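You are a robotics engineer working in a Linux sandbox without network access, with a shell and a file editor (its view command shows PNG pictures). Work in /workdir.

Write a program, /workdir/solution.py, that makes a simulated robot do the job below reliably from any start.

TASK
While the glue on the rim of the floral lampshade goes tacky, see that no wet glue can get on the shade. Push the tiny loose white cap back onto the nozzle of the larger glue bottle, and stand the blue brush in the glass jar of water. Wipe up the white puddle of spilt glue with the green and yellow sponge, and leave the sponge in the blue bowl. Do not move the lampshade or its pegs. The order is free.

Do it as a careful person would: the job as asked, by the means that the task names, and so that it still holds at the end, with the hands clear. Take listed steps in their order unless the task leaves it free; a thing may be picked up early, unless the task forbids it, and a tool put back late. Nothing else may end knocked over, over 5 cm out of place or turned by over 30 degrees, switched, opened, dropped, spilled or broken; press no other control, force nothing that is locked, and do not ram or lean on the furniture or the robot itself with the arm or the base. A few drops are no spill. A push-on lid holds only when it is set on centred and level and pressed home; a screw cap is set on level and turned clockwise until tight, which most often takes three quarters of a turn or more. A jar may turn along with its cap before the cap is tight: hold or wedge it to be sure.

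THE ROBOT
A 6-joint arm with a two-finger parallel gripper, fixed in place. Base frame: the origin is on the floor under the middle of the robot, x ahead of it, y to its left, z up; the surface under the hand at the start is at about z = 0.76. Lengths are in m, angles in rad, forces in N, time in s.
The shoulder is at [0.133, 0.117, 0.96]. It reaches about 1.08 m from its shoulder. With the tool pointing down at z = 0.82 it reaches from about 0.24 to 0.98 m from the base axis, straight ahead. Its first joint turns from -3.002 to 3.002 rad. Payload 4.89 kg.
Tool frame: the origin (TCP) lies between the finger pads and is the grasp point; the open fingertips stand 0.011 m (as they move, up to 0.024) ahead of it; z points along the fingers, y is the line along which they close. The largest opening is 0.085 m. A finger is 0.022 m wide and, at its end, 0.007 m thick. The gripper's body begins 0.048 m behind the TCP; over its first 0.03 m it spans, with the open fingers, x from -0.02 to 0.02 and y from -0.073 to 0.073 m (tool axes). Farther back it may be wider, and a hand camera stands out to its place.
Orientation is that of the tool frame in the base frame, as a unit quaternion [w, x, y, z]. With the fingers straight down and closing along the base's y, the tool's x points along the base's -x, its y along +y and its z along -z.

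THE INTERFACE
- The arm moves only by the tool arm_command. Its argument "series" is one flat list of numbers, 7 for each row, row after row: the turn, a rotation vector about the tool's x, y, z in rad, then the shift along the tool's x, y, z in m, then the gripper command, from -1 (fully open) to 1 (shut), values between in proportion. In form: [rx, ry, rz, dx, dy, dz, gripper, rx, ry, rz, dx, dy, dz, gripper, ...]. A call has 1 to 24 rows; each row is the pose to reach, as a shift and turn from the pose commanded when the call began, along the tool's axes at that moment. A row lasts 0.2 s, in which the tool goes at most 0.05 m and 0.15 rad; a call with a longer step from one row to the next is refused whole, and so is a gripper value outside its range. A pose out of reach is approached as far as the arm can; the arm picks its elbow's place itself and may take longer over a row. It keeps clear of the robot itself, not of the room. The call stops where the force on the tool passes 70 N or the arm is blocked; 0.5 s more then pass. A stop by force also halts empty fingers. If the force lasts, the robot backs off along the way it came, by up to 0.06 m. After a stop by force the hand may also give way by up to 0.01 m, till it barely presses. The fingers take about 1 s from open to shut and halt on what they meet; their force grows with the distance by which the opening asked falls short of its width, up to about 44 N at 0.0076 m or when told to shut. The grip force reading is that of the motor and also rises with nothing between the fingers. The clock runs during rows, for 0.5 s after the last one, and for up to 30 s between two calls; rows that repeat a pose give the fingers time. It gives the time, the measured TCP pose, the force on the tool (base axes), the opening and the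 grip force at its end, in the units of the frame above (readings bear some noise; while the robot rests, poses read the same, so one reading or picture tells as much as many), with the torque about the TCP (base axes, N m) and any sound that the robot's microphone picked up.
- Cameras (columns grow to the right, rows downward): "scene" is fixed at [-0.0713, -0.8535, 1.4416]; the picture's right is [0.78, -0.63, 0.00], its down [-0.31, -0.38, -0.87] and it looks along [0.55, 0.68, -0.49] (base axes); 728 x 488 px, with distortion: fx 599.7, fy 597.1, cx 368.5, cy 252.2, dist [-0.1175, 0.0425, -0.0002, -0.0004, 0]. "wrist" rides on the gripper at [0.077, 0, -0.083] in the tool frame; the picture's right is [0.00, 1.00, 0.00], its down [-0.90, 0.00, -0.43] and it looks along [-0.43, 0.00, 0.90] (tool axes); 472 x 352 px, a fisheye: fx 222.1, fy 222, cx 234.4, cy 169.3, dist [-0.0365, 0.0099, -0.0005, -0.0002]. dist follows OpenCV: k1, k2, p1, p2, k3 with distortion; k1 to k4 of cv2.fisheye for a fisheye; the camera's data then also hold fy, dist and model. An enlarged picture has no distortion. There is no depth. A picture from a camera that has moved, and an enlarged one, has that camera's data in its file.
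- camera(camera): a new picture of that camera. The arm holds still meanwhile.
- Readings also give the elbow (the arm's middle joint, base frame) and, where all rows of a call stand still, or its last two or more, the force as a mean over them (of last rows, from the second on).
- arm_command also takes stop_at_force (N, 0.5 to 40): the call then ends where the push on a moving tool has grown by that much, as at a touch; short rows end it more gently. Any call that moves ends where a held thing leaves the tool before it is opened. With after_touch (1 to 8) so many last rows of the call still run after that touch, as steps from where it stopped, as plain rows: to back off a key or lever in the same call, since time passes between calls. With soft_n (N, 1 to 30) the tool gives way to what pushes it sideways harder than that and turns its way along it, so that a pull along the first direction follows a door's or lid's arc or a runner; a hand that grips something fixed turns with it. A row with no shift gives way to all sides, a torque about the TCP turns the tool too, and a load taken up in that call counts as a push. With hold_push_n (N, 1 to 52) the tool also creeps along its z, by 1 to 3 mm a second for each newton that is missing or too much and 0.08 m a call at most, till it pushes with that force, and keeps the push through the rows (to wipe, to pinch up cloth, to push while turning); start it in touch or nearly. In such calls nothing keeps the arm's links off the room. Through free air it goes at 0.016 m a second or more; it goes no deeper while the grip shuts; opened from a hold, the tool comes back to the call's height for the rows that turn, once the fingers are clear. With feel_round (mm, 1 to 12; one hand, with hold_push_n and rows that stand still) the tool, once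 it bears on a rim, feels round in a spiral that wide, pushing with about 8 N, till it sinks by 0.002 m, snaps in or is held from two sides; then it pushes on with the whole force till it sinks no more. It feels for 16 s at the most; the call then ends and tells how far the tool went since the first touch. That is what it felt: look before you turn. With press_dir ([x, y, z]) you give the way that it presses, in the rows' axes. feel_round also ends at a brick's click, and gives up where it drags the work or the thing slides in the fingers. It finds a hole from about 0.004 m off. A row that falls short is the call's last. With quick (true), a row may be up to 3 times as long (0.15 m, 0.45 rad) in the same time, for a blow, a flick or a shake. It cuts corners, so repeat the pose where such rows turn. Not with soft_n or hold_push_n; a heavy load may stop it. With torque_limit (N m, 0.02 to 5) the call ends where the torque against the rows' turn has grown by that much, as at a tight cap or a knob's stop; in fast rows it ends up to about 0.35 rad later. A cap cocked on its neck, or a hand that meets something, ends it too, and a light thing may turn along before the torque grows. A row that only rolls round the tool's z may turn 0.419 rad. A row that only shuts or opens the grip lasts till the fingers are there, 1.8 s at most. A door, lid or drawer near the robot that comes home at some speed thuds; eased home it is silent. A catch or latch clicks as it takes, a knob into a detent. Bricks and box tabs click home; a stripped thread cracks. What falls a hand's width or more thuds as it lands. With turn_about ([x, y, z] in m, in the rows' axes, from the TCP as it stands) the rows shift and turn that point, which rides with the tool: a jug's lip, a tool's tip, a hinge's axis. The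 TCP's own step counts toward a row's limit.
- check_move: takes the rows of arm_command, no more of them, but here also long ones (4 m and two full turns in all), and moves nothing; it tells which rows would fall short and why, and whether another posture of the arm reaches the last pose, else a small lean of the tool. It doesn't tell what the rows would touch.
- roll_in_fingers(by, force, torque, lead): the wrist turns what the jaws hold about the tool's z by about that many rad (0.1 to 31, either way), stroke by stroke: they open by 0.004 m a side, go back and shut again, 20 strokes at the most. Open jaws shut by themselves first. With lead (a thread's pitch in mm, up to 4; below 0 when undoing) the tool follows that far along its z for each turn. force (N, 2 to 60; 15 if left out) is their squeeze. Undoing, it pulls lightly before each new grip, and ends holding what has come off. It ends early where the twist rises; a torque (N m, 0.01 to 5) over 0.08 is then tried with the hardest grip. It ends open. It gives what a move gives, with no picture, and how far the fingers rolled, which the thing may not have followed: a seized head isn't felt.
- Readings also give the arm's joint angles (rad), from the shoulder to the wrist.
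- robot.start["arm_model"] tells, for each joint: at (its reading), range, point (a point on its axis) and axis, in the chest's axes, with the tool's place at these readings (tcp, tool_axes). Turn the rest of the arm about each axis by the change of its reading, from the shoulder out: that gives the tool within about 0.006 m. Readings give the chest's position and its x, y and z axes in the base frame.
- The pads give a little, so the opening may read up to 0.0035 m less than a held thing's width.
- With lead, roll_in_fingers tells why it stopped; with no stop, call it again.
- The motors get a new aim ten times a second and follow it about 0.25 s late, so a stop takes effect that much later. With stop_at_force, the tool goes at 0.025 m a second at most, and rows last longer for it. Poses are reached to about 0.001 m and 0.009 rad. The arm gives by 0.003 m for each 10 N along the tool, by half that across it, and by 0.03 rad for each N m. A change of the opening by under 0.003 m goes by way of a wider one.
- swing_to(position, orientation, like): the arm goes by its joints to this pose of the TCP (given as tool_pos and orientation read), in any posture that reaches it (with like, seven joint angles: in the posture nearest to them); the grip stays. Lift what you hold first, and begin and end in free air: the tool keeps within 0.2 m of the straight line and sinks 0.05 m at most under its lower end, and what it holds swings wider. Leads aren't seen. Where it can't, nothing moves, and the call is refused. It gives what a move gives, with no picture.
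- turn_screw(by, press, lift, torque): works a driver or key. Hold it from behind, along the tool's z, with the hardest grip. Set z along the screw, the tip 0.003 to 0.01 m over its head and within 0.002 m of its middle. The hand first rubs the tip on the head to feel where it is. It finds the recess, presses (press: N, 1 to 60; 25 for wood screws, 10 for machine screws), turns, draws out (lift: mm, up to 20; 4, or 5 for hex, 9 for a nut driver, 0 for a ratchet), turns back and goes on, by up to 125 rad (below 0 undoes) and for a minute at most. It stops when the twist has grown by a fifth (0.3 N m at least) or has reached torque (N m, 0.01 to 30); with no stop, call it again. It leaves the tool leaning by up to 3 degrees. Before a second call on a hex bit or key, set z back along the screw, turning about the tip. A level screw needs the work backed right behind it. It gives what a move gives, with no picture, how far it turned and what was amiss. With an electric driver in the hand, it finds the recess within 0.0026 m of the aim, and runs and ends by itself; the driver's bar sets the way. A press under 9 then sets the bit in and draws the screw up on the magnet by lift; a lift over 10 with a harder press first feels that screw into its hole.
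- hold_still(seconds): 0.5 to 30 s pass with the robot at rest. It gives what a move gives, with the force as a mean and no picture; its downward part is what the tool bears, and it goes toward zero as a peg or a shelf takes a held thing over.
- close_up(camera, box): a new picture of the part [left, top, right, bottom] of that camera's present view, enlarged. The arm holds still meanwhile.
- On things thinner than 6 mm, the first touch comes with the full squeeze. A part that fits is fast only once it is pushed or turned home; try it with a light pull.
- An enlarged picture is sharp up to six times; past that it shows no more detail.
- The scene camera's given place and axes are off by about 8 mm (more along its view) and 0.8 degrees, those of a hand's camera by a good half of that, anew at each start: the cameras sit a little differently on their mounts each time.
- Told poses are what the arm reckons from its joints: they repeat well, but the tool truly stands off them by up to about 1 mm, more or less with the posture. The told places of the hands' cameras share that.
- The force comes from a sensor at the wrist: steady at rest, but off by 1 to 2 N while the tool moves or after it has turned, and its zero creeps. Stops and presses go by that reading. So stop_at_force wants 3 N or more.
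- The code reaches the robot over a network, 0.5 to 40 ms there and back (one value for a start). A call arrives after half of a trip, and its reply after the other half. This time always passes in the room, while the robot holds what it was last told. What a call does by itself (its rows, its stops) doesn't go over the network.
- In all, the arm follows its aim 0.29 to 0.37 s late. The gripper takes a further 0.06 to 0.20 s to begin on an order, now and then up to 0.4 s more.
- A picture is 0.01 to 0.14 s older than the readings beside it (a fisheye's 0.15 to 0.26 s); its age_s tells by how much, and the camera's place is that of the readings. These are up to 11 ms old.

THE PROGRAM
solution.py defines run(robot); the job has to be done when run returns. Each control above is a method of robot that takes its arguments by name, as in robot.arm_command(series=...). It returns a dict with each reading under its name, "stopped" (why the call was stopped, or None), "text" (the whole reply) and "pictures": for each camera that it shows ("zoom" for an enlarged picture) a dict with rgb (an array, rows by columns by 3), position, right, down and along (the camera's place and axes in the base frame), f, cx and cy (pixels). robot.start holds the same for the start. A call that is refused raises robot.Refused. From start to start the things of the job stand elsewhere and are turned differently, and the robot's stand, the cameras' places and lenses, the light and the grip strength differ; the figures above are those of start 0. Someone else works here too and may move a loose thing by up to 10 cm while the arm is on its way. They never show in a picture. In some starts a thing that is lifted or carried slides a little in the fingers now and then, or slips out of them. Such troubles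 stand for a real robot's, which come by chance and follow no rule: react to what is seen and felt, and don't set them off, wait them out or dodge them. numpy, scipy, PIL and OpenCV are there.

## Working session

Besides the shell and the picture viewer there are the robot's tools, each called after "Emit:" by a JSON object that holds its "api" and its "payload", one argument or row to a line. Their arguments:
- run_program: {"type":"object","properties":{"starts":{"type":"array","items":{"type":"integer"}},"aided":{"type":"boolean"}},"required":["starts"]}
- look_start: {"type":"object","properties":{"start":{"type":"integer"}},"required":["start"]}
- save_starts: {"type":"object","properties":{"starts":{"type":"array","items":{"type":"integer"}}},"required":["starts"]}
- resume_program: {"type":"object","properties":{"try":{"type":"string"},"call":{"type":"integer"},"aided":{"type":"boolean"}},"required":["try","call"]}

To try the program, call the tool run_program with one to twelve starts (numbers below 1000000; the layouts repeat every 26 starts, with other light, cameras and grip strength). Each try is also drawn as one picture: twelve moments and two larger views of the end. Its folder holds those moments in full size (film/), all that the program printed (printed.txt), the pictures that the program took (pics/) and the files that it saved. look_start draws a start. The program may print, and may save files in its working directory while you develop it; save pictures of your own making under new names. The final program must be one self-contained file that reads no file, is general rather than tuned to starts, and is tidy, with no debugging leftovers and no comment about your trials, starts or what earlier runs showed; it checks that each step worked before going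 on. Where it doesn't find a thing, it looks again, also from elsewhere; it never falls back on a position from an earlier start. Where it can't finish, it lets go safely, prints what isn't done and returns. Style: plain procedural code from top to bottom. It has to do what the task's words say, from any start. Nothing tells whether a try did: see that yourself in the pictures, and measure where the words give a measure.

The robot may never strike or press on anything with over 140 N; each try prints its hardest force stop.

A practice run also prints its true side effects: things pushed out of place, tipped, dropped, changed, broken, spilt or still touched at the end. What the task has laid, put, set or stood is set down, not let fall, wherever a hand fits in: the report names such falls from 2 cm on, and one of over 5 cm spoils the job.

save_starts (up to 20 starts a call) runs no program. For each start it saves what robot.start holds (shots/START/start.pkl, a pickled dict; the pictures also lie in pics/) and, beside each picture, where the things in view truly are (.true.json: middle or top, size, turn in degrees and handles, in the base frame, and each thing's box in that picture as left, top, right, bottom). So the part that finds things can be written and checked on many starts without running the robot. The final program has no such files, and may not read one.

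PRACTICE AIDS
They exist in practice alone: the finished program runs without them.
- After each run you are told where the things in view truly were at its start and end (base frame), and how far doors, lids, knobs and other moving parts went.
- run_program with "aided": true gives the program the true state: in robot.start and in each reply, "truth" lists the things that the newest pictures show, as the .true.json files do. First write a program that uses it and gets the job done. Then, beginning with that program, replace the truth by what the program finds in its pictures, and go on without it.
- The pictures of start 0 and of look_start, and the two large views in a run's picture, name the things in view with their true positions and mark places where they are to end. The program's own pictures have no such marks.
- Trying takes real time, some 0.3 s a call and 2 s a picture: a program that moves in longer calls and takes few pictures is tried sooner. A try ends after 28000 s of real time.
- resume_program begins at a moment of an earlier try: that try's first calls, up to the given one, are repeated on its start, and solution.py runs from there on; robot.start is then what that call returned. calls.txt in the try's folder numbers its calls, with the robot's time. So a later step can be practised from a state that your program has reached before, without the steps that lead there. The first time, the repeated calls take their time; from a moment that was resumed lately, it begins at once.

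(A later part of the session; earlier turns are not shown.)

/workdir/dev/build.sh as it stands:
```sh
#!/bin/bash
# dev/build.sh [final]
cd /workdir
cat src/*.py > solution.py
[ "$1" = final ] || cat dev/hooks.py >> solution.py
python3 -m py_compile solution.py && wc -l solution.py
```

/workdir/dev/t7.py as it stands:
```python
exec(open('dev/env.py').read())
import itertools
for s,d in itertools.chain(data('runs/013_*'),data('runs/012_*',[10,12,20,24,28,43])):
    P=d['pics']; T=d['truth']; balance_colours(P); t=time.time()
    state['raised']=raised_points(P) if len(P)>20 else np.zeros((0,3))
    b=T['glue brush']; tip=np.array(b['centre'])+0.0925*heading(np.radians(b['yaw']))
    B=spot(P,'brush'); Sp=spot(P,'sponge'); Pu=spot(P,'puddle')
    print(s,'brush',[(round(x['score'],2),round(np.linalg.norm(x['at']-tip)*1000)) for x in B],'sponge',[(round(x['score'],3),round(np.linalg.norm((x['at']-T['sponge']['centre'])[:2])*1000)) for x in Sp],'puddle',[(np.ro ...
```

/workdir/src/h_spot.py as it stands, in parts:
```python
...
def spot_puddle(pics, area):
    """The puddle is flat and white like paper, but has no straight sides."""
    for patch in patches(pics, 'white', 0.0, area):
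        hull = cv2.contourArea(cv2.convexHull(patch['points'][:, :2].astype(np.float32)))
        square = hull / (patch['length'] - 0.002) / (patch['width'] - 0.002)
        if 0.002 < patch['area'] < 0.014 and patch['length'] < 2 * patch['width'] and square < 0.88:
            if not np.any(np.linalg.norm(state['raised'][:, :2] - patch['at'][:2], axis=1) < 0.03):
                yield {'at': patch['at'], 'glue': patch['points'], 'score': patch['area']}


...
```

Emit:
{"api": "run_program", "payload": {
  "starts": [0],
  "aided": true
}}

```text
start 0: the program ran to its end; ended at 79 s after 85 calls; force stops 0; side effects: sponge was laid on the spill, not wiped over it; picture: runs/014_start0/film.png
truly, at the start (base frame, m): glue nozzle middle [0.753, -0.213, 0.919], turned -1.0 degrees; glue brush middle [0.34, -0.164, 0.764], turned 158.0 degrees; brush jar middle [0.56, -0.27, 0.805], turned -90.0 degrees; sponge middle [0.57, -0.48, 0.776]; water bowl middle [0.372, -0.354, 0.783], turned -10.0 degrees; large glue bottle middle [0.753, -0.213, 0.834], turned -1.0 degrees; double-sided tape roll middle [0.65, -0.18, 0.766], turned -90.0 degrees; lining panel middle [0.635, 0.0, 0.76], turned -86.0 degrees; tucking tool middle [0.636, -0.382, 0.765], turned -65.0 degrees; light bulb middle [0.865, 0.1, 1.087], turned -90.0 degrees; shade ring middle [0.865, 0.1, 1.03], turned -90.0 degrees; nozzle cap middle [0.7, -0.45, 0.774], turned -90.0 degrees
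truly, at the end (base frame, m): glue nozzle middle [0.753, -0.213, 0.919], turned -1.0 degrees; glue brush middle [0.34, -0.164, 0.764], turned 158.0 degrees; brush jar middle [0.56, -0.27, 0.805], turned -90.0 degrees; sponge middle [0.57, -0.48, 0.776]; water bowl middle [0.372, -0.354, 0.783], turned -10.0 degrees; clothes peg middle [0.757, -0.639, 0.91], turned 17.0 degrees; peg lever middle [0.762, -0.644, 0.907], turned to 7.3 degrees (shut 0.0, open 15.0); tucking tool middle [0.636, -0.382, 0.765], turned -65.0 degrees; clothes peg middle [0.753, -0.629, 0.846], turned 19.0 degrees; peg lever middle [0.758, -0.635, 0.847], turned to 7.3 degrees (shut 0.0, open 15.0); nozzle cap middle [0.7, -0.45, 0.774], turned -90.0 degrees
truly, parts that move: kit box lid turns from 0 (shut) to 170 (open) degrees: 0 at the start, 0 to 0 on the way, 0 at the end; peg lever turns from 0 (shut) to 15 (open) degrees: 7.3 at the start, 7.3 to 7.3 on the way, 7.3 at the end; peg lever turns from 0 (shut) to 15 (open) degrees: 7.3 at the start, 7.3 to 7.3 on the way, 7.3 at the end; peg lever turns from 0 (shut) to 15 (open) degrees: 7.3 at the start, 7.3 to 7.3 on the way, 7.3 at the end; peg lever turns from 0 (shut) to 15 (open) degrees: -0 at the start, -0 to -0 on the way, -0 at the end; peg lever turns from 0 (shut) to 15 (open) degrees: -0 at the start, -0 to -0 on the way, -0 at the end; peg lever turns from 0 (shut) to 15 (open) degrees: 7.3 at the start, 7.3 to 7.3 on the way, 7.3 at the end; lamp switch turns from -11 (shut) to 11 (open) degrees: -11 at the start, -11 to -11 on the way, -11 at the end
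Traceback (most recent call last):
  File "solution.py", line 1053, in run
    _run(_Robot(robot))
    ~~~~^^^^^^^^^^^^^^^
  File "solution.py", line 977, in run
    for guess in spot(pics, name)[:1]:
                 ~~~~^^^^^^^^^^^^
  File "solution.py", line 552, in spot
    return sorted(found, key=lambda thing: -thing['score'])
  File "solution.py", line 540, in spot_puddle
    square = hull / (patch['length'] - 0.002) / (patch['width'] - 0.002)
             ~~~~~~~~~~~~~~~~~~~~~~~~~~~~~~~~~^~~~~~~~~~~~~~~~~~~~~~~~~~
ZeroDivisionError: float division by zero
```

```bash
cd /workdir; wc -l src/*; python3 - <<'EOF'
s=open('/workdir/src/h_spot.py').read()
s=s.replace('''        square = hull / (patch['length'] - 0.002) / (patch['width'] - 0.002)
        if 0.002 < patch['area'] < 0.014 and patch['length'] < 2 * patch['width'] and square < 0.88:
''','''        rounded = hull < 0.88 * (patch['length'] - 0.002) * (patch['width'] - 0.002)
        if 0.002 < patch['area'] < 0.014 and patch['length'] < 2 * patch['width'] and rounded:
''')
open('/workdir/src/h_spot.py','w').write(s)
EOF
python3 dev/t7.py | sed 's/np.float32//g'; dev/build.sh; tail -5 runs/014_start0/log.txt | cut -c1-200;  grep -c rows runs/014_start0/log.txt; grep calib runs/014_start0/log.txt
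```

```text
   54 src/a_head.py
  105 src/b_geometry.py
   63 src/c_motion.py
  121 src/d_camera.py
   40 src/e_depth.py
   65 src/f_find.py
   51 src/g_outline.py
   99 src/h_spot.py
   83 src/i_plan.py
   73 src/j_look.py
  232 src/k_jobs.py
  986 total
1 brush [((1.87), 2), ((1.13), 228)] sponge [(-0.001, 1)] puddle [([0.595, -0.604], 0.0063), ([0.602, 0.192], 0.0036)] 8.7
4 brush [((1.52), 2), ((1.2), 236)] sponge [(-0.005, 1)] puddle [([0.892, -0.851], 0.0067), ([0.596, -0.655], 0.0063), ([0.604, 0.141], 0.0038), ([1.031, -0.824], 0.0027), ([0.146, 0.213], 0.0026), ([0.943, -0.923], 0.0025)] 6.8
5 brush [((1.87), 3), ((1.14), 200)] sponge [(-0.005, 1)] puddle [([0.647, -0.555], 0.0061), ([0.142, 0.216], 0.002)] 7.7
8 brush [((1.98), 3), ((1.03), 229)] sponge [(-0.005, 1)] puddle [([0.645, -0.604], 0.0063), ([0.651, 0.191], 0.0038)] 6.6
25 brush [((1.81), 2), ((1.06), 228)] sponge [(-0.006, 1)] puddle [([0.984, -0.85], 0.0106), ([0.645, -0.654], 0.0063), ([0.652, 0.142], 0.0037), ([0.158, 0.214], 0.0029)] 6.3
48 brush [((1.97), 5), ((1.04), 228)] sponge [(-0.005, 1)] puddle [([0.596, -0.605], 0.0063), ([0.603, 0.189], 0.0037), ([0.142, 0.213], 0.0023), ([1.071, 0.22], 0.0021)] 6.1
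10 brush [((1.96), 4)] sponge [(-0.005, 2)] puddle [([0.595, -0.654], 0.0066), ([0.315, -0.765], 0.004), ([0.602, 0.143], 0.004)] 2.2
12 brush [((1.98), 2), ((1.1), 225)] sponge [(-0.007, 1)] puddle [([0.596, -0.604], 0.0065), ([0.602, 0.191], 0.0038), ([0.142, 0.216], 0.0021)] 2.0
20 brush [((1.94), 1), ((1.06), 229)] sponge [(-0.007, 2)] puddle [([0.595, -0.604], 0.0065), ([0.604, 0.191], 0.004), ([0.143, 0.215], 0.0022)] 2.0
24 brush [((1.9), 3), ((1.19), 207)] sponge [(-0.003, 1)] puddle [([0.545, -0.654], 0.0066), ([0.553, 0.141], 0.0041), ([0.142, 0.215], 0.002)] 1.9
28 brush [((1.43), 1), ((1.12), 226)] sponge [(-0.005, 1)] puddle [([0.95, -0.841], 0.0103), ([0.644, -0.655], 0.0065), ([0.652, 0.141], 0.0039)] 2.4
43 brush [((1.94), 1), ((1.08), 227)] sponge [(-0.003, 1)] puddle [([0.978, -0.794], 0.0124), ([0.645, -0.555], 0.006)] 2.2
1056 solution.py
  File "solution.py", line 540, in spot_puddle
    square = hull / (patch['length'] - 0.002) / (patch['width'] - 0.002)
             ~~~~~~~~~~~~~~~~~~~~~~~~~~~~~~~~~^~~~~~~~~~~~~~~~~~~~~~~~~~
ZeroDivisionError: float division by zero

29
  78.8 > calibrate
  78.8 < calibrate [-4.5, -2.1, -11.4, 4.2, 5.7, -5.5] res 0.52 cpu 16.6
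```

Emit:
{"api": "run_program", "payload": {
  "starts": [0],
  "aided": true
}}

```text
start 0: the program ran to its end; ended at 432 s after 262 calls; force stops 0; side effects: none; picture: runs/015_start0/film.png
truly, at the start (base frame, m): glue nozzle middle [0.753, -0.213, 0.919], turned -1.0 degrees; glue brush middle [0.34, -0.164, 0.764], turned 158.0 degrees; brush jar middle [0.56, -0.27, 0.805], turned -90.0 degrees; sponge middle [0.57, -0.48, 0.776]; water bowl middle [0.372, -0.354, 0.783], turned -10.0 degrees; large glue bottle middle [0.753, -0.213, 0.834], turned -1.0 degrees; double-sided tape roll middle [0.65, -0.18, 0.766], turned -90.0 degrees; lining panel middle [0.635, 0.0, 0.76], turned -86.0 degrees; tucking tool middle [0.636, -0.382, 0.765], turned -65.0 degrees; light bulb middle [0.865, 0.1, 1.087], turned -90.0 degrees; shade ring middle [0.865, 0.1, 1.03], turned -90.0 degrees; nozzle cap middle [0.7, -0.45, 0.774], turned -90.0 degrees
truly, at the end (base frame, m): glue nozzle middle [0.752, -0.212, 0.919], turned -1.0 degrees; glue brush middle [0.54, -0.266, 0.846], turned -15.0 degrees; brush jar middle [0.56, -0.27, 0.805], turned -90.0 degrees; sponge middle [0.373, -0.353, 0.79]; water bowl middle [0.372, -0.354, 0.783], turned -10.0 degrees; double-sided tape roll middle [0.65, -0.18, 0.766], turned -90.0 degrees; tucking tool middle [0.636, -0.382, 0.765], turned -65.0 degrees; nozzle cap middle [0.752, -0.212, 0.934], turned -88.0 degrees; large glue bottle middle [0.752, -0.212, 0.834], turned -1.0 degrees; lining panel middle [0.635, 0.0, 0.76], turned -86.0 degrees; business card middle [0.805, -0.446, 0.76], turned -77.0 degrees
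truly, parts that move: kit box lid turns from 0 (shut) to 170 (open) degrees: 0 at the start, 0 to 0 on the way, 0 at the end; peg lever turns from 0 (shut) to 15 (open) degrees: 7.3 at the start, 7.3 to 7.3 on the way, 7.3 at the end; peg lever turns from 0 (shut) to 15 (open) degrees: 7.3 at the start, 7.3 to 7.3 on the way, 7.3 at the end; peg lever turns from 0 (shut) to 15 (open) degrees: 7.3 at the start, 7.3 to 7.3 on the way, 7.3 at the end; peg lever turns from 0 (shut) to 15 (open) degrees: -0 at the start, -0 to -0 on the way, -0 at the end; peg lever turns from 0 (shut) to 15 (open) degrees: -0 at the start, -0 to -0 on the way, -0 at the end; peg lever turns from 0 (shut) to 15 (open) degrees: 7.3 at the start, 7.3 to 7.3 on the way, 7.3 at the end; lamp switch turns from -11 (shut) to 11 (open) degrees: -11 at the start, -11 to -11 on the way, -11 at the end
```

```bash
cd /workdir; tail -n +30 runs/015_start0/log.txt | cut -c1-190
```

```text
  78.6 > calibrate
  78.6 < calibrate [-4.7, -2.1, -11.4, 4.1, 5.6, -5.2] res 0.49 cpu 17.5
  78.6 things {'bottle': (0.29, 'err [0.8, 0.1]'), 'jar': (0.37, 'err [1.2, 0.5]'), 'bowl': (0.69, 'err [1.3, -0.8]'), 'sponge': (-0.0, 'err [1.0, 1.0]'), 'brush': (1.83, 'err [2.3, 0.6]'), 
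  78.6 > wipe_puddle
  78.6 > choose 0.1
  78.6 < choose [0.571, -0.479, 0.792, -1.571, 0.0] gap  cpu 0.0
  78.6   #87 rows 7 [0.5713, -0.4784, 0.8912] F [-6.9, -0.5, -5.8] w 0.0853 gf 0.1  
 111.8 refine sponge 1 True None err [2.0, 1.0] pose [0.57, -0.48, 0.89, -1.57, 0.0] cpu 0.0
 111.8 > choose 0.1
 111.8 < choose [0.572, -0.479, 0.792, -1.571, 0.0] gap  cpu 0.0
 111.8   #92 rows 1 [0.5721, -0.4792, 0.8915] F [-6.8, -0.6, -5.7] w 0.0853 gf 0.0  
 112.9   #93 rows 2 [0.5721, -0.479, 0.8217] F [-6.9, -0.5, -5.8] w 0.0853 gf 0.1  
 114.0   #94 rows 7 [0.5721, -0.4791, 0.7919] F [0.2, 0.0, -0.2] w 0.0853 gf 0.0  
 116.0 > close_on sponge 0.045 0.0456 0.055
 116.0   #95 rows 1 [0.5722, -0.4793, 0.7941] F [-0.5, 0.6, 4.1] w 0.0468 gf 6.9  
 117.5   #96 rows 2 [0.5721, -0.4789, 0.8521] F [-0.2, 0.3, -0.6] w 0.0463 gf 4.7  
 118.6 > rub 3
 118.6 > choose 0.05
 118.6 < choose [0.601, -0.601, 0.791, -1.047, 0.0] gap  cpu 0.0
 118.6   #98 rows 5 [0.6009, -0.6007, 0.8411] F [2.4, 0.4, 1.0] w 0.0463 gf 5.1  
 121.5   #99 rows 1 [0.6011, -0.6005, 0.819] F [1.9, 0.3, 1.8] w 0.0463 gf 4.9  
 122.3   #100 rows 9 [0.6017, -0.6008, 0.7964] F [0.0, 0.2, 1.6] w 0.0468 gf 5.8 stopped in row 9: the force on the tool changed by as much as was asked; the commanded pose now lies on the r
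 124.6     in hand sponge [-0.7, -1.3, 19.6] tilt None yaw None
 125.6   #102 rows 4 [0.6012, -0.6006, 0.7929] F [0.2, 0.2, 4.9] w 0.0468 gf 6.8  
 127.1     in hand sponge [-1.0, -0.8, 16.8] tilt None yaw None
 131.6   #104 rows 24 [0.6093, -0.5724, 0.7918] F [-2.9, -1.7, 5.0] w 0.0468 gf 7.1  
 137.1   #105 rows 24 [0.5989, -0.6255, 0.7926] F [2.4, 1.8, 4.0] w 0.0468 gf 6.5  
 142.5   #106 rows 24 [0.5669, -0.5981, 0.7926] F [3.2, -0.6, 4.1] w 0.0468 gf 7.1  
 148.0   #107 rows 24 [0.635, -0.5966, 0.7913] F [-2.0, 3.3, 5.1] w 0.0468 gf 6.7  
 153.5   #108 rows 24 [0.5957, -0.6105, 0.7924] F [-1.6, -3.1, 4.6] w 0.0468 gf 6.7  
 158.9   #109 rows 24 [0.6024, -0.5768, 0.7919] F [-3.2, -1.6, 4.5] w 0.0468 gf 7.1  
 164.4   #110 rows 24 [0.6056, -0.6215, 0.7928] F [2.6, 1.8, 4.4] w 0.0468 gf 6.6  
 169.8   #111 rows 15 [0.5997, -0.603, 0.7924] F [-1.5, -3.0, 4.4] w 0.0468 gf 6.5  
 173.5   #112 rows 4 [0.6007, -0.6012, 0.85] F [0.3, 0.3, -0.7] w 0.0463 gf 4.9  
 174.9 > glue_left
 174.9 > choose 0
 174.9 < choose [0.605, -0.618, 0.976, -1.047, -0.35] gap  cpu 0.0
 174.9   #114 rows 4 [0.6055, -0.6177, 0.9749] F [-0.5, -1.2, -0.7] w 0.0463 gf 5.0  
 176.5     in hand sponge [-1.3, -1.1, 22.9] tilt None yaw None
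 177.6 < glue_left 350 cpu 0.2
 177.6 > rub 2
 177.6 > choose 0.05
 177.6 < choose [0.612, -0.643, 0.791, -1.047, 0.0] gap  cpu 0.0
 177.6   #119 rows 4 [0.612, -0.6419, 0.8395] F [-0.1, -0.2, -0.1] w 0.0463 gf 5.1  
 180.6   #120 rows 1 [0.6117, -0.6423, 0.8185] F [0.1, 0.1, -0.6] w 0.0463 gf 5.0  
 181.5   #121 rows 9 [0.6117, -0.6426, 0.7976] F [0.0, 0.1, 1.0] w 0.0463 gf 5.3 stopped in row 8: the force on the tool changed by as much as was asked; the commanded pose now lies on the r
 183.7     in hand sponge [-0.8, -1.2, 20.8] tilt None yaw None
 184.7   #123 rows 4 [0.6123, -0.6431, 0.7935] F [-0.4, 0.3, 4.7] w 0.0468 gf 6.2  
 186.2     in hand sponge [-0.6, -0.8, 17.4] tilt None yaw None
 190.7   #125 rows 24 [0.6281, -0.6291, 0.7929] F [-3.2, -1.8, 4.1] w 0.0468 gf 6.7  
 196.2   #126 rows 24 [0.5887, -0.6611, 0.7933] F [1.2, 0.5, 3.6] w 0.0468 gf 6.5  
 201.6   #127 rows 24 [0.6039, -0.6427, 0.7929] F [-2.9, -1.3, 4.4] w 0.0468 gf 5.8  
 207.1   #128 rows 24 [0.6054, -0.651, 0.7934] F [3.0, 1.0, 3.9] w 0.0468 gf 6.5  
 212.5   #129 rows 14 [0.6092, -0.6452, 0.7933] F [-2.1, -1.8, 3.8] w 0.0468 gf 6.3  
 216.0   #130 rows 3 [0.6102, -0.6443, 0.8503] F [0.1, 0.1, -0.7] w 0.0463 gf 5.4  
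 217.3 > glue_left
 217.3 > choose 0
 217.3 < choose [0.605, -0.618, 0.976, -1.047, -0.35] gap  cpu 0.0
 217.3   #132 rows 4 [0.6052, -0.618, 0.9759] F [-0.3, -1.1, -0.5] w 0.0463 gf 5.1  
 218.8     in hand sponge [-1.1, -0.7, 22.6] tilt None yaw None
 219.8 < glue_left 112 cpu 0.2
 219.8 > rub 2
 219.8 > choose 0.05
 219.8 < choose [0.62, -0.651, 0.791, -0.524, 0.0] gap  cpu 0.0
 219.8   #137 rows 5 [0.6204, -0.6515, 0.8405] F [2.6, 0.1, 1.6] w 0.0463 gf 5.3  
 223.1   #138 rows 1 [0.6202, -0.651, 0.8182] F [2.3, 0.3, 1.7] w 0.0463 gf 4.6  
 223.9   #139 rows 9 [0.6204, -0.6516, 0.7972] F [-0.2, -0.5, 1.1] w 0.0463 gf 5.3 stopped in row 8: the force on the tool changed by as much as was asked; the commanded pose now lies on the
 226.1     in hand sponge [-1.2, -0.9, 20.5] tilt None yaw None
 227.2   #141 rows 4 [0.6197, -0.6514, 0.7932] F [0.4, -0.1, 4.7] w 0.0468 gf 6.4  
 228.6     in hand sponge [-0.6, -0.3, 17.1] tilt None yaw None
 233.2   #143 rows 24 [0.6338, -0.6324, 0.7925] F [-2.8, 1.1, 4.7] w 0.0468 gf 6.6  
 238.6   #144 rows 24 [0.6111, -0.6626, 0.793] F [1.9, 2.1, 4.0] w 0.0468 gf 6.5  
 244.1   #145 rows 24 [0.6251, -0.6495, 0.7925] F [1.0, 2.9, 4.1] w 0.0468 gf 6.6  
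 249.6   #146 rows 14 [0.6184, -0.6534, 0.793] F [-1.3, -2.9, 3.9] w 0.0468 gf 6.1  
 253.0   #147 rows 3 [0.6191, -0.6514, 0.8505] F [0.0, -0.3, -1.0] w 0.0463 gf 4.8  
 254.3 > glue_left
 254.3 > choose 0
 254.3 < choose [0.611, -0.612, 0.976, -0.524, -0.35] gap  cpu 0.0
 254.3   #149 rows 4 [0.6106, -0.6112, 0.9749] F [-0.3, -0.9, -1.0] w 0.0463 gf 5.0  
 255.8     in hand sponge [-0.4, -0.9, 22.3] tilt None yaw None
 256.9 < glue_left 155 cpu 0.2
 256.9 > rub 2
 256.9 > choose 0.05
 256.9 < choose [0.63, -0.634, 0.791, -0.524, 0.0] gap  cpu 0.0
 256.9   #154 rows 4 [0.629, -0.6327, 0.8403] F [-0.2, -0.5, -0.3] w 0.0463 gf 4.4  
 259.8   #155 rows 1 [0.6293, -0.6335, 0.818] F [-0.2, -0.1, -0.2] w 0.0463 gf 5.1  
 260.6   #156 rows 9 [0.6294, -0.6336, 0.7969] F [0.1, -0.1, 1.5] w 0.0463 gf 5.4 stopped in row 8: the force on the tool changed by as much as was asked; the commanded pose now lies on the 
 262.8     in hand sponge [-1.2, -0.9, 20.3] tilt None yaw None
 263.9   #158 rows 4 [0.6297, -0.6337, 0.7934] F [-0.2, 0.1, 4.8] w 0.0468 gf 6.9  
 265.3     in hand sponge [-0.9, -1.0, 17.2] tilt None yaw None
 269.9   #160 rows 24 [0.6358, -0.615, 0.7926] F [-1.8, -2.9, 4.5] w 0.0468 gf 6.5  
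 275.3   #161 rows 24 [0.6182, -0.6614, 0.793] F [1.1, 0.8, 4.4] w 0.0468 gf 7.0  
 280.8   #162 rows 24 [0.6215, -0.6389, 0.793] F [-1.3, -2.7, 4.2] w 0.0468 gf 6.8  
 286.2   #163 rows 24 [0.6273, -0.6452, 0.793] F [1.9, 2.3, 4.0] w 0.0468 gf 6.1  
 291.7   #164 rows 14 [0.6279, -0.6368, 0.7928] F [-1.2, -3.4, 4.1] w 0.0468 gf 6.7  
 295.1   #165 rows 3 [0.6289, -0.6355, 0.8508] F [-0.3, -0.1, -0.7] w 0.0463 gf 5.4  
 296.4 > glue_left
 296.4 > choose 0
 296.4 < choose [0.611, -0.612, 0.976, -0.524, -0.35] gap  cpu 0.0
 296.4   #167 rows 4 [0.6105, -0.6115, 0.9746] F [-0.3, -1.2, -0.5] w 0.0463 gf 4.7  
 298.0     in hand sponge [-0.5, -1.0, 22.1] tilt None yaw None
 299.0 < glue_left 212 cpu 0.2
 299.0 > rub 2
 299.0 > choose 0.05
 299.0 < choose [0.628, -0.63, 0.791, 0.0, 0.0] gap  cpu 0.0
 299.0   #172 rows 5 [0.6279, -0.6297, 0.8405] F [2.7, 0.2, 2.2] w 0.0463 gf 4.7  
 302.7   #173 rows 1 [0.6278, -0.6301, 0.8183] F [2.4, 0.0, 2.1] w 0.0463 gf 5.0  
 303.6   #174 rows 9 [0.6276, -0.6301, 0.797] F [0.0, -0.1, 1.3] w 0.0463 gf 6.1 stopped in row 8: the force on the tool changed by as much as was asked; the commanded pose now lies on the r
 305.8     in hand sponge [-0.3, -0.9, 20.1] tilt None yaw None
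 306.8   #176 rows 4 [0.628, -0.6305, 0.7935] F [0.3, 0.3, 4.5] w 0.0468 gf 6.8  
 308.3     in hand sponge [-0.1, -0.5, 17.4] tilt None yaw None
 312.8   #178 rows 24 [0.6235, -0.6169, 0.7932] F [0.1, -3.2, 3.5] w 0.0468 gf 7.0  
 318.3   #179 rows 24 [0.6321, -0.6547, 0.7926] F [0.3, 3.1, 4.4] w 0.0468 gf 6.5  
 323.8   #180 rows 24 [0.6242, -0.6631, 0.7924] F [1.0, 0.6, 4.0] w 0.0468 gf 7.3  
 329.2   #181 rows 24 [0.6316, -0.6066, 0.7926] F [-0.4, 3.0, 4.0] w 0.0468 gf 6.7  
 334.7   #182 rows 24 [0.6282, -0.6346, 0.7931] F [0.5, -3.2, 3.7] w 0.0468 gf 6.5  
 340.1   #183 rows 3 [0.6283, -0.6331, 0.8504] F [0.3, 0.0, -0.6] w 0.0463 gf 4.6  
 341.4 > choose 0.075
 341.4 < choose [0.373, -0.355, 0.796, 0.0, 0.0] gap  cpu 0.0
 341.4   #185 rows 10 [0.3729, -0.3547, 0.8713] F [0.3, -0.4, -0.7] w 0.0463 gf 5.1  
 344.2     in hand sponge [-0.5, -0.9, 23.1] tilt None yaw None
 345.2 refine bowl 1 True [0.9] err [0.8, 1.8] pose [0.37, -0.35, 0.87, 0.0, 0.0] cpu 0.3
 345.2 > choose 0.075
 345.2 < choose [0.373, -0.352, 0.796, 0.0, 0.0] gap  cpu 0.0
 345.2   #190 rows 1 [0.3724, -0.3532, 0.8716] F [0.5, -0.1, -0.7] w 0.0463 gf 4.5  
 346.6   #191 rows 1 [0.3726, -0.3521, 0.8413] F [0.2, -0.4, -0.7] w 0.0463 gf 5.2  
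 347.4   #192 rows 11 [0.3724, -0.3523, 0.8054] F [-0.3, -0.3, 1.7] w 0.0463 gf 5.4 stopped in row 10: the force on the tool changed by as much as was asked; the commanded pose now lies on t
 350.0     in hand sponge [-0.5, -0.7, 19.5] tilt None yaw None
 351.0 > let_go 0.07
 351.0   #194 rows 1 [0.3724, -0.3523, 0.8054] F [-0.3, -0.3, -0.1] w 0.0704 gf 0.1  
 351.9   #195 rows 2 [0.3723, -0.3522, 0.8764] F [-0.1, 0.3, -0.3] w 0.0704 gf 0.0  
 353.0 > cap_bottle
 353.0 > measure bottle
 353.0 > choose 0
 353.0 < choose [0.738, -0.213, 1.082, 0.0, -0.35] gap  cpu 0.0
 353.0   #197 rows 12 [0.7372, -0.2131, 1.0829] F [-0.6, -0.4, 0.0] w 0.0704 gf 0.1  
 357.4 > choose 0
 357.4 < choose [0.758, -0.229, 1.082, 1.833, -0.35] gap  cpu 0.0
 357.4   #202 rows 15 [0.7571, -0.2286, 1.0825] F [7.1, 1.2, 5.9] w 0.0704 gf 0.1  
 362.3 refine bottle 2 True [0.44 0.66] err [-0.9, 1.4] pose [0.76, -0.23, 1.08, 1.83, -0.35] cpu 0.5
 362.3   #206 rows 1 [0.757, -0.2287, 1.0824] F [7.4, 1.3, 6.2] w 0.0364 gf 0.0  
 364.3 > choose 0.07
 364.3 < choose [0.7, -0.45, 0.787, 1.833, 0.0] gap  cpu 0.0
 364.3   #208 rows 13 [0.6996, -0.4499, 0.8568] F [7.7, 0.4, 6.8] w 0.0364 gf 0.0  
 368.8 refine cap 1 True [0.77] err [-0.9, 1.0] pose [0.7, -0.45, 0.86, 1.83, 0.0] cpu 0.2
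 368.8 > choose 0.07
 368.8 < choose [0.699, -0.449, 0.787, 1.833, 0.0] gap  cpu 0.0
 368.8   #213 rows 1 [0.6992, -0.4492, 0.8572] F [7.6, 0.4, 6.7] w 0.0364 gf 0.1  
 370.2   #214 rows 1 [0.6988, -0.4492, 0.8175] F [7.3, 0.3, 6.6] w 0.0364 gf 0.1  
 371.1   #215 rows 8 [0.6989, -0.449, 0.7873] F [0.6, 0.2, -0.2] w 0.0364 gf 0.0  
 373.3   #216 rows 1 [0.699, -0.449, 0.7873] F [0.6, 0.2, -0.2] w 0.0364 gf 0.1  
 374.2 > close_on cap 0.0 0.011 0.018
 374.2   #217 rows 1 [0.699, -0.449, 0.7873] F [0.5, 0.5, 0.2] w 0.0155 gf 44.2  
 375.6   #218 rows 2 [0.6989, -0.4489, 0.8471] F [0.3, 0.2, -0.3] w 0.0155 gf 43.3  
 376.7 > choose 0.045
 376.7 < choose [0.752, -0.212, 0.946, 1.833, -0.002] gap  cpu 0.1
 376.7   #220 rows 12 [0.7512, -0.2114, 0.9917] F [0.1, 0.0, -0.3] w 0.0155 gf 43.8  
 380.0     in hand nozzle cap [1.5, 0.6, 12.7] tilt 0 yaw -89.0
 381.0 refine bottle 1 True [0.6] err [-1.1, 1.0] pose [0.75, -0.21, 0.99, 1.83, -0.0] cpu 0.2
 381.0 > choose 0.045
 381.0 < choose [0.752, -0.212, 0.946, 1.833, -0.002] gap  cpu 0.0
 381.0   #225 rows 1 [0.7512, -0.2114, 0.9917] F [-0.1, 0.0, -0.4] w 0.0155 gf 43.6  
 382.3   #226 rows 1 [0.7512, -0.2114, 0.9748] F [0.4, 0.5, 0.0] w 0.0155 gf 44.0  
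 383.1     in hand nozzle cap [1.5, 0.6, 12.8] tilt 0 yaw -89.0
 384.2   #228 rows 1 [0.7519, -0.2121, 0.975] F [0.3, 0.4, -0.1] w 0.0155 gf 44.0  
 385.1   #229 rows 17 [0.7525, -0.2123, 0.9478] F [0.1, 0.0, 1.2] w 0.0155 gf 44.2 stopped in row 17: the force on the tool changed by as much as was asked; the commanded pose now lies on th
 389.0     in hand nozzle cap [0.8, -0.3, 12.8] tilt 0 yaw -89.0
 390.1   #231 rows 16 [0.7527, -0.2123, 0.9462] F [1.1, 0.0, 0.3] w 0.0155 gf 43.2 stopped in row 15: the force on the tool changed by as much as was asked; the commanded pose now lies on th
 393.6     in hand nozzle cap [1.2, 0.1, 12.0] tilt 1 yaw -88.0
 394.7   #233 rows 1 [0.7526, -0.2123, 0.9465] F [-0.3, -0.3, -0.3] w 0.0155 gf 43.6  
 395.5 > let_go 0.03
 395.5   #234 rows 1 [0.7526, -0.2123, 0.9465] F [-0.1, 0.2, -0.4] w 0.0304 gf 0.0  
 396.8   #235 rows 2 [0.7525, -0.2121, 1.0056] F [0.1, -0.2, -0.6] w 0.0304 gf 0.0  
 397.9 > stand_brush
 397.9   #236 rows 1 [0.7525, -0.2121, 1.0056] F [0.2, -0.1, -0.9] w 0.0364 gf 0.1  
 398.9 > choose 0.07
 398.9 < choose [0.382, -0.179, 0.786, -0.372, 0.698] gap  cpu 0.0
 398.9   #238 rows 18 [0.3818, -0.179, 0.8567] F [-8.6, 1.0, -8.1] w 0.0364 gf 0.1  
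 404.8 refine brush 1 True [0.85] err [4.0, -0.8] pose [0.38, -0.18, 0.86, -0.37, 0.7] cpu 0.4
 404.8 > choose 0.07
 404.8 < choose [0.384, -0.181, 0.786, -0.377, 0.698] gap  cpu 0.0
 404.8   #243 rows 1 [0.3834, -0.1802, 0.8564] F [-8.8, 1.5, -8.5] w 0.0364 gf 0.0  
 406.7   #244 rows 2 [0.3838, -0.1803, 0.7999] F [-8.5, 1.1, -8.3] w 0.0364 gf 0.1  
 407.8   #245 rows 10 [0.3833, -0.1804, 0.7842] F [0.5, 0.3, 0.9] w 0.0364 gf 0.4 stopped in row 10: the force on the tool changed by as much as was asked; the commanded pose now lies on the
 411.5   #247 rows 1 [0.3836, -0.1805, 0.7852] F [0.3, 0.0, -0.1] w 0.0364 gf 0.1  
 412.4 > close_on brush 0.0 0.004 0.011
 412.4   #248 rows 1 [0.3836, -0.1806, 0.7851] F [0.2, 0.1, 0.2] w 0.0076 gf 43.8  
 414.0   #249 rows 2 [0.3834, -0.1805, 0.8448] F [0.1, 0.1, -0.2] w 0.0076 gf 43.6  
 415.1 > choose 0.11
 415.1 < choose [0.541, -0.264, 0.9, -0.262, -0.871] gap  cpu 0.1
 415.1   #251 rows 20 [0.5401, -0.2646, 1.0101] F [-1.0, -2.9, 0.7] w 0.0076 gf 44.2  
 419.9     in hand glue brush [20.4, -1.1, 48.2] tilt 93 yaw -16.0
 421.0 refine jar 1 True [0.69] err [0.7, 1.9] pose [0.54, -0.26, 1.01, -0.26, -0.87] cpu 0.4
 421.0 > choose 0.11
 421.0 < choose [0.54, -0.263, 0.9, -0.262, -0.871] gap  cpu 0.0
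 421.0   #256 rows 1 [0.5397, -0.2633, 1.0096] F [-0.8, -3.2, 0.5] w 0.0076 gf 43.6  
 422.4   #257 rows 6 [0.5399, -0.2633, 0.9255] F [-0.7, -3.5, 0.4] w 0.0076 gf 43.7  
 424.3   #258 rows 16 [0.5397, -0.2631, 0.9036] F [0.2, 0.2, 0.5] w 0.0076 gf 43.9 stopped in row 14: the force on the tool changed by as much as was asked; the commanded pose now lies on th
 427.6     in hand glue brush [20.2, -0.4, 48.5] tilt 93 yaw -16.0
 428.6   #260 rows 1 [0.5395, -0.2631, 0.9044] F [-0.2, 0.1, 0.1] w 0.0076 gf 43.6  
 429.5 > let_go 0.03
 429.5   #261 rows 1 [0.5393, -0.263, 0.9047] F [-0.5, 0.5, 1.1] w 0.03 gf 0.0  
 430.7   #262 rows 4 [0.4882, -0.2497, 0.9494] F [0.1, 0.1, -0.4] w 0.03 gf 0.1  
```

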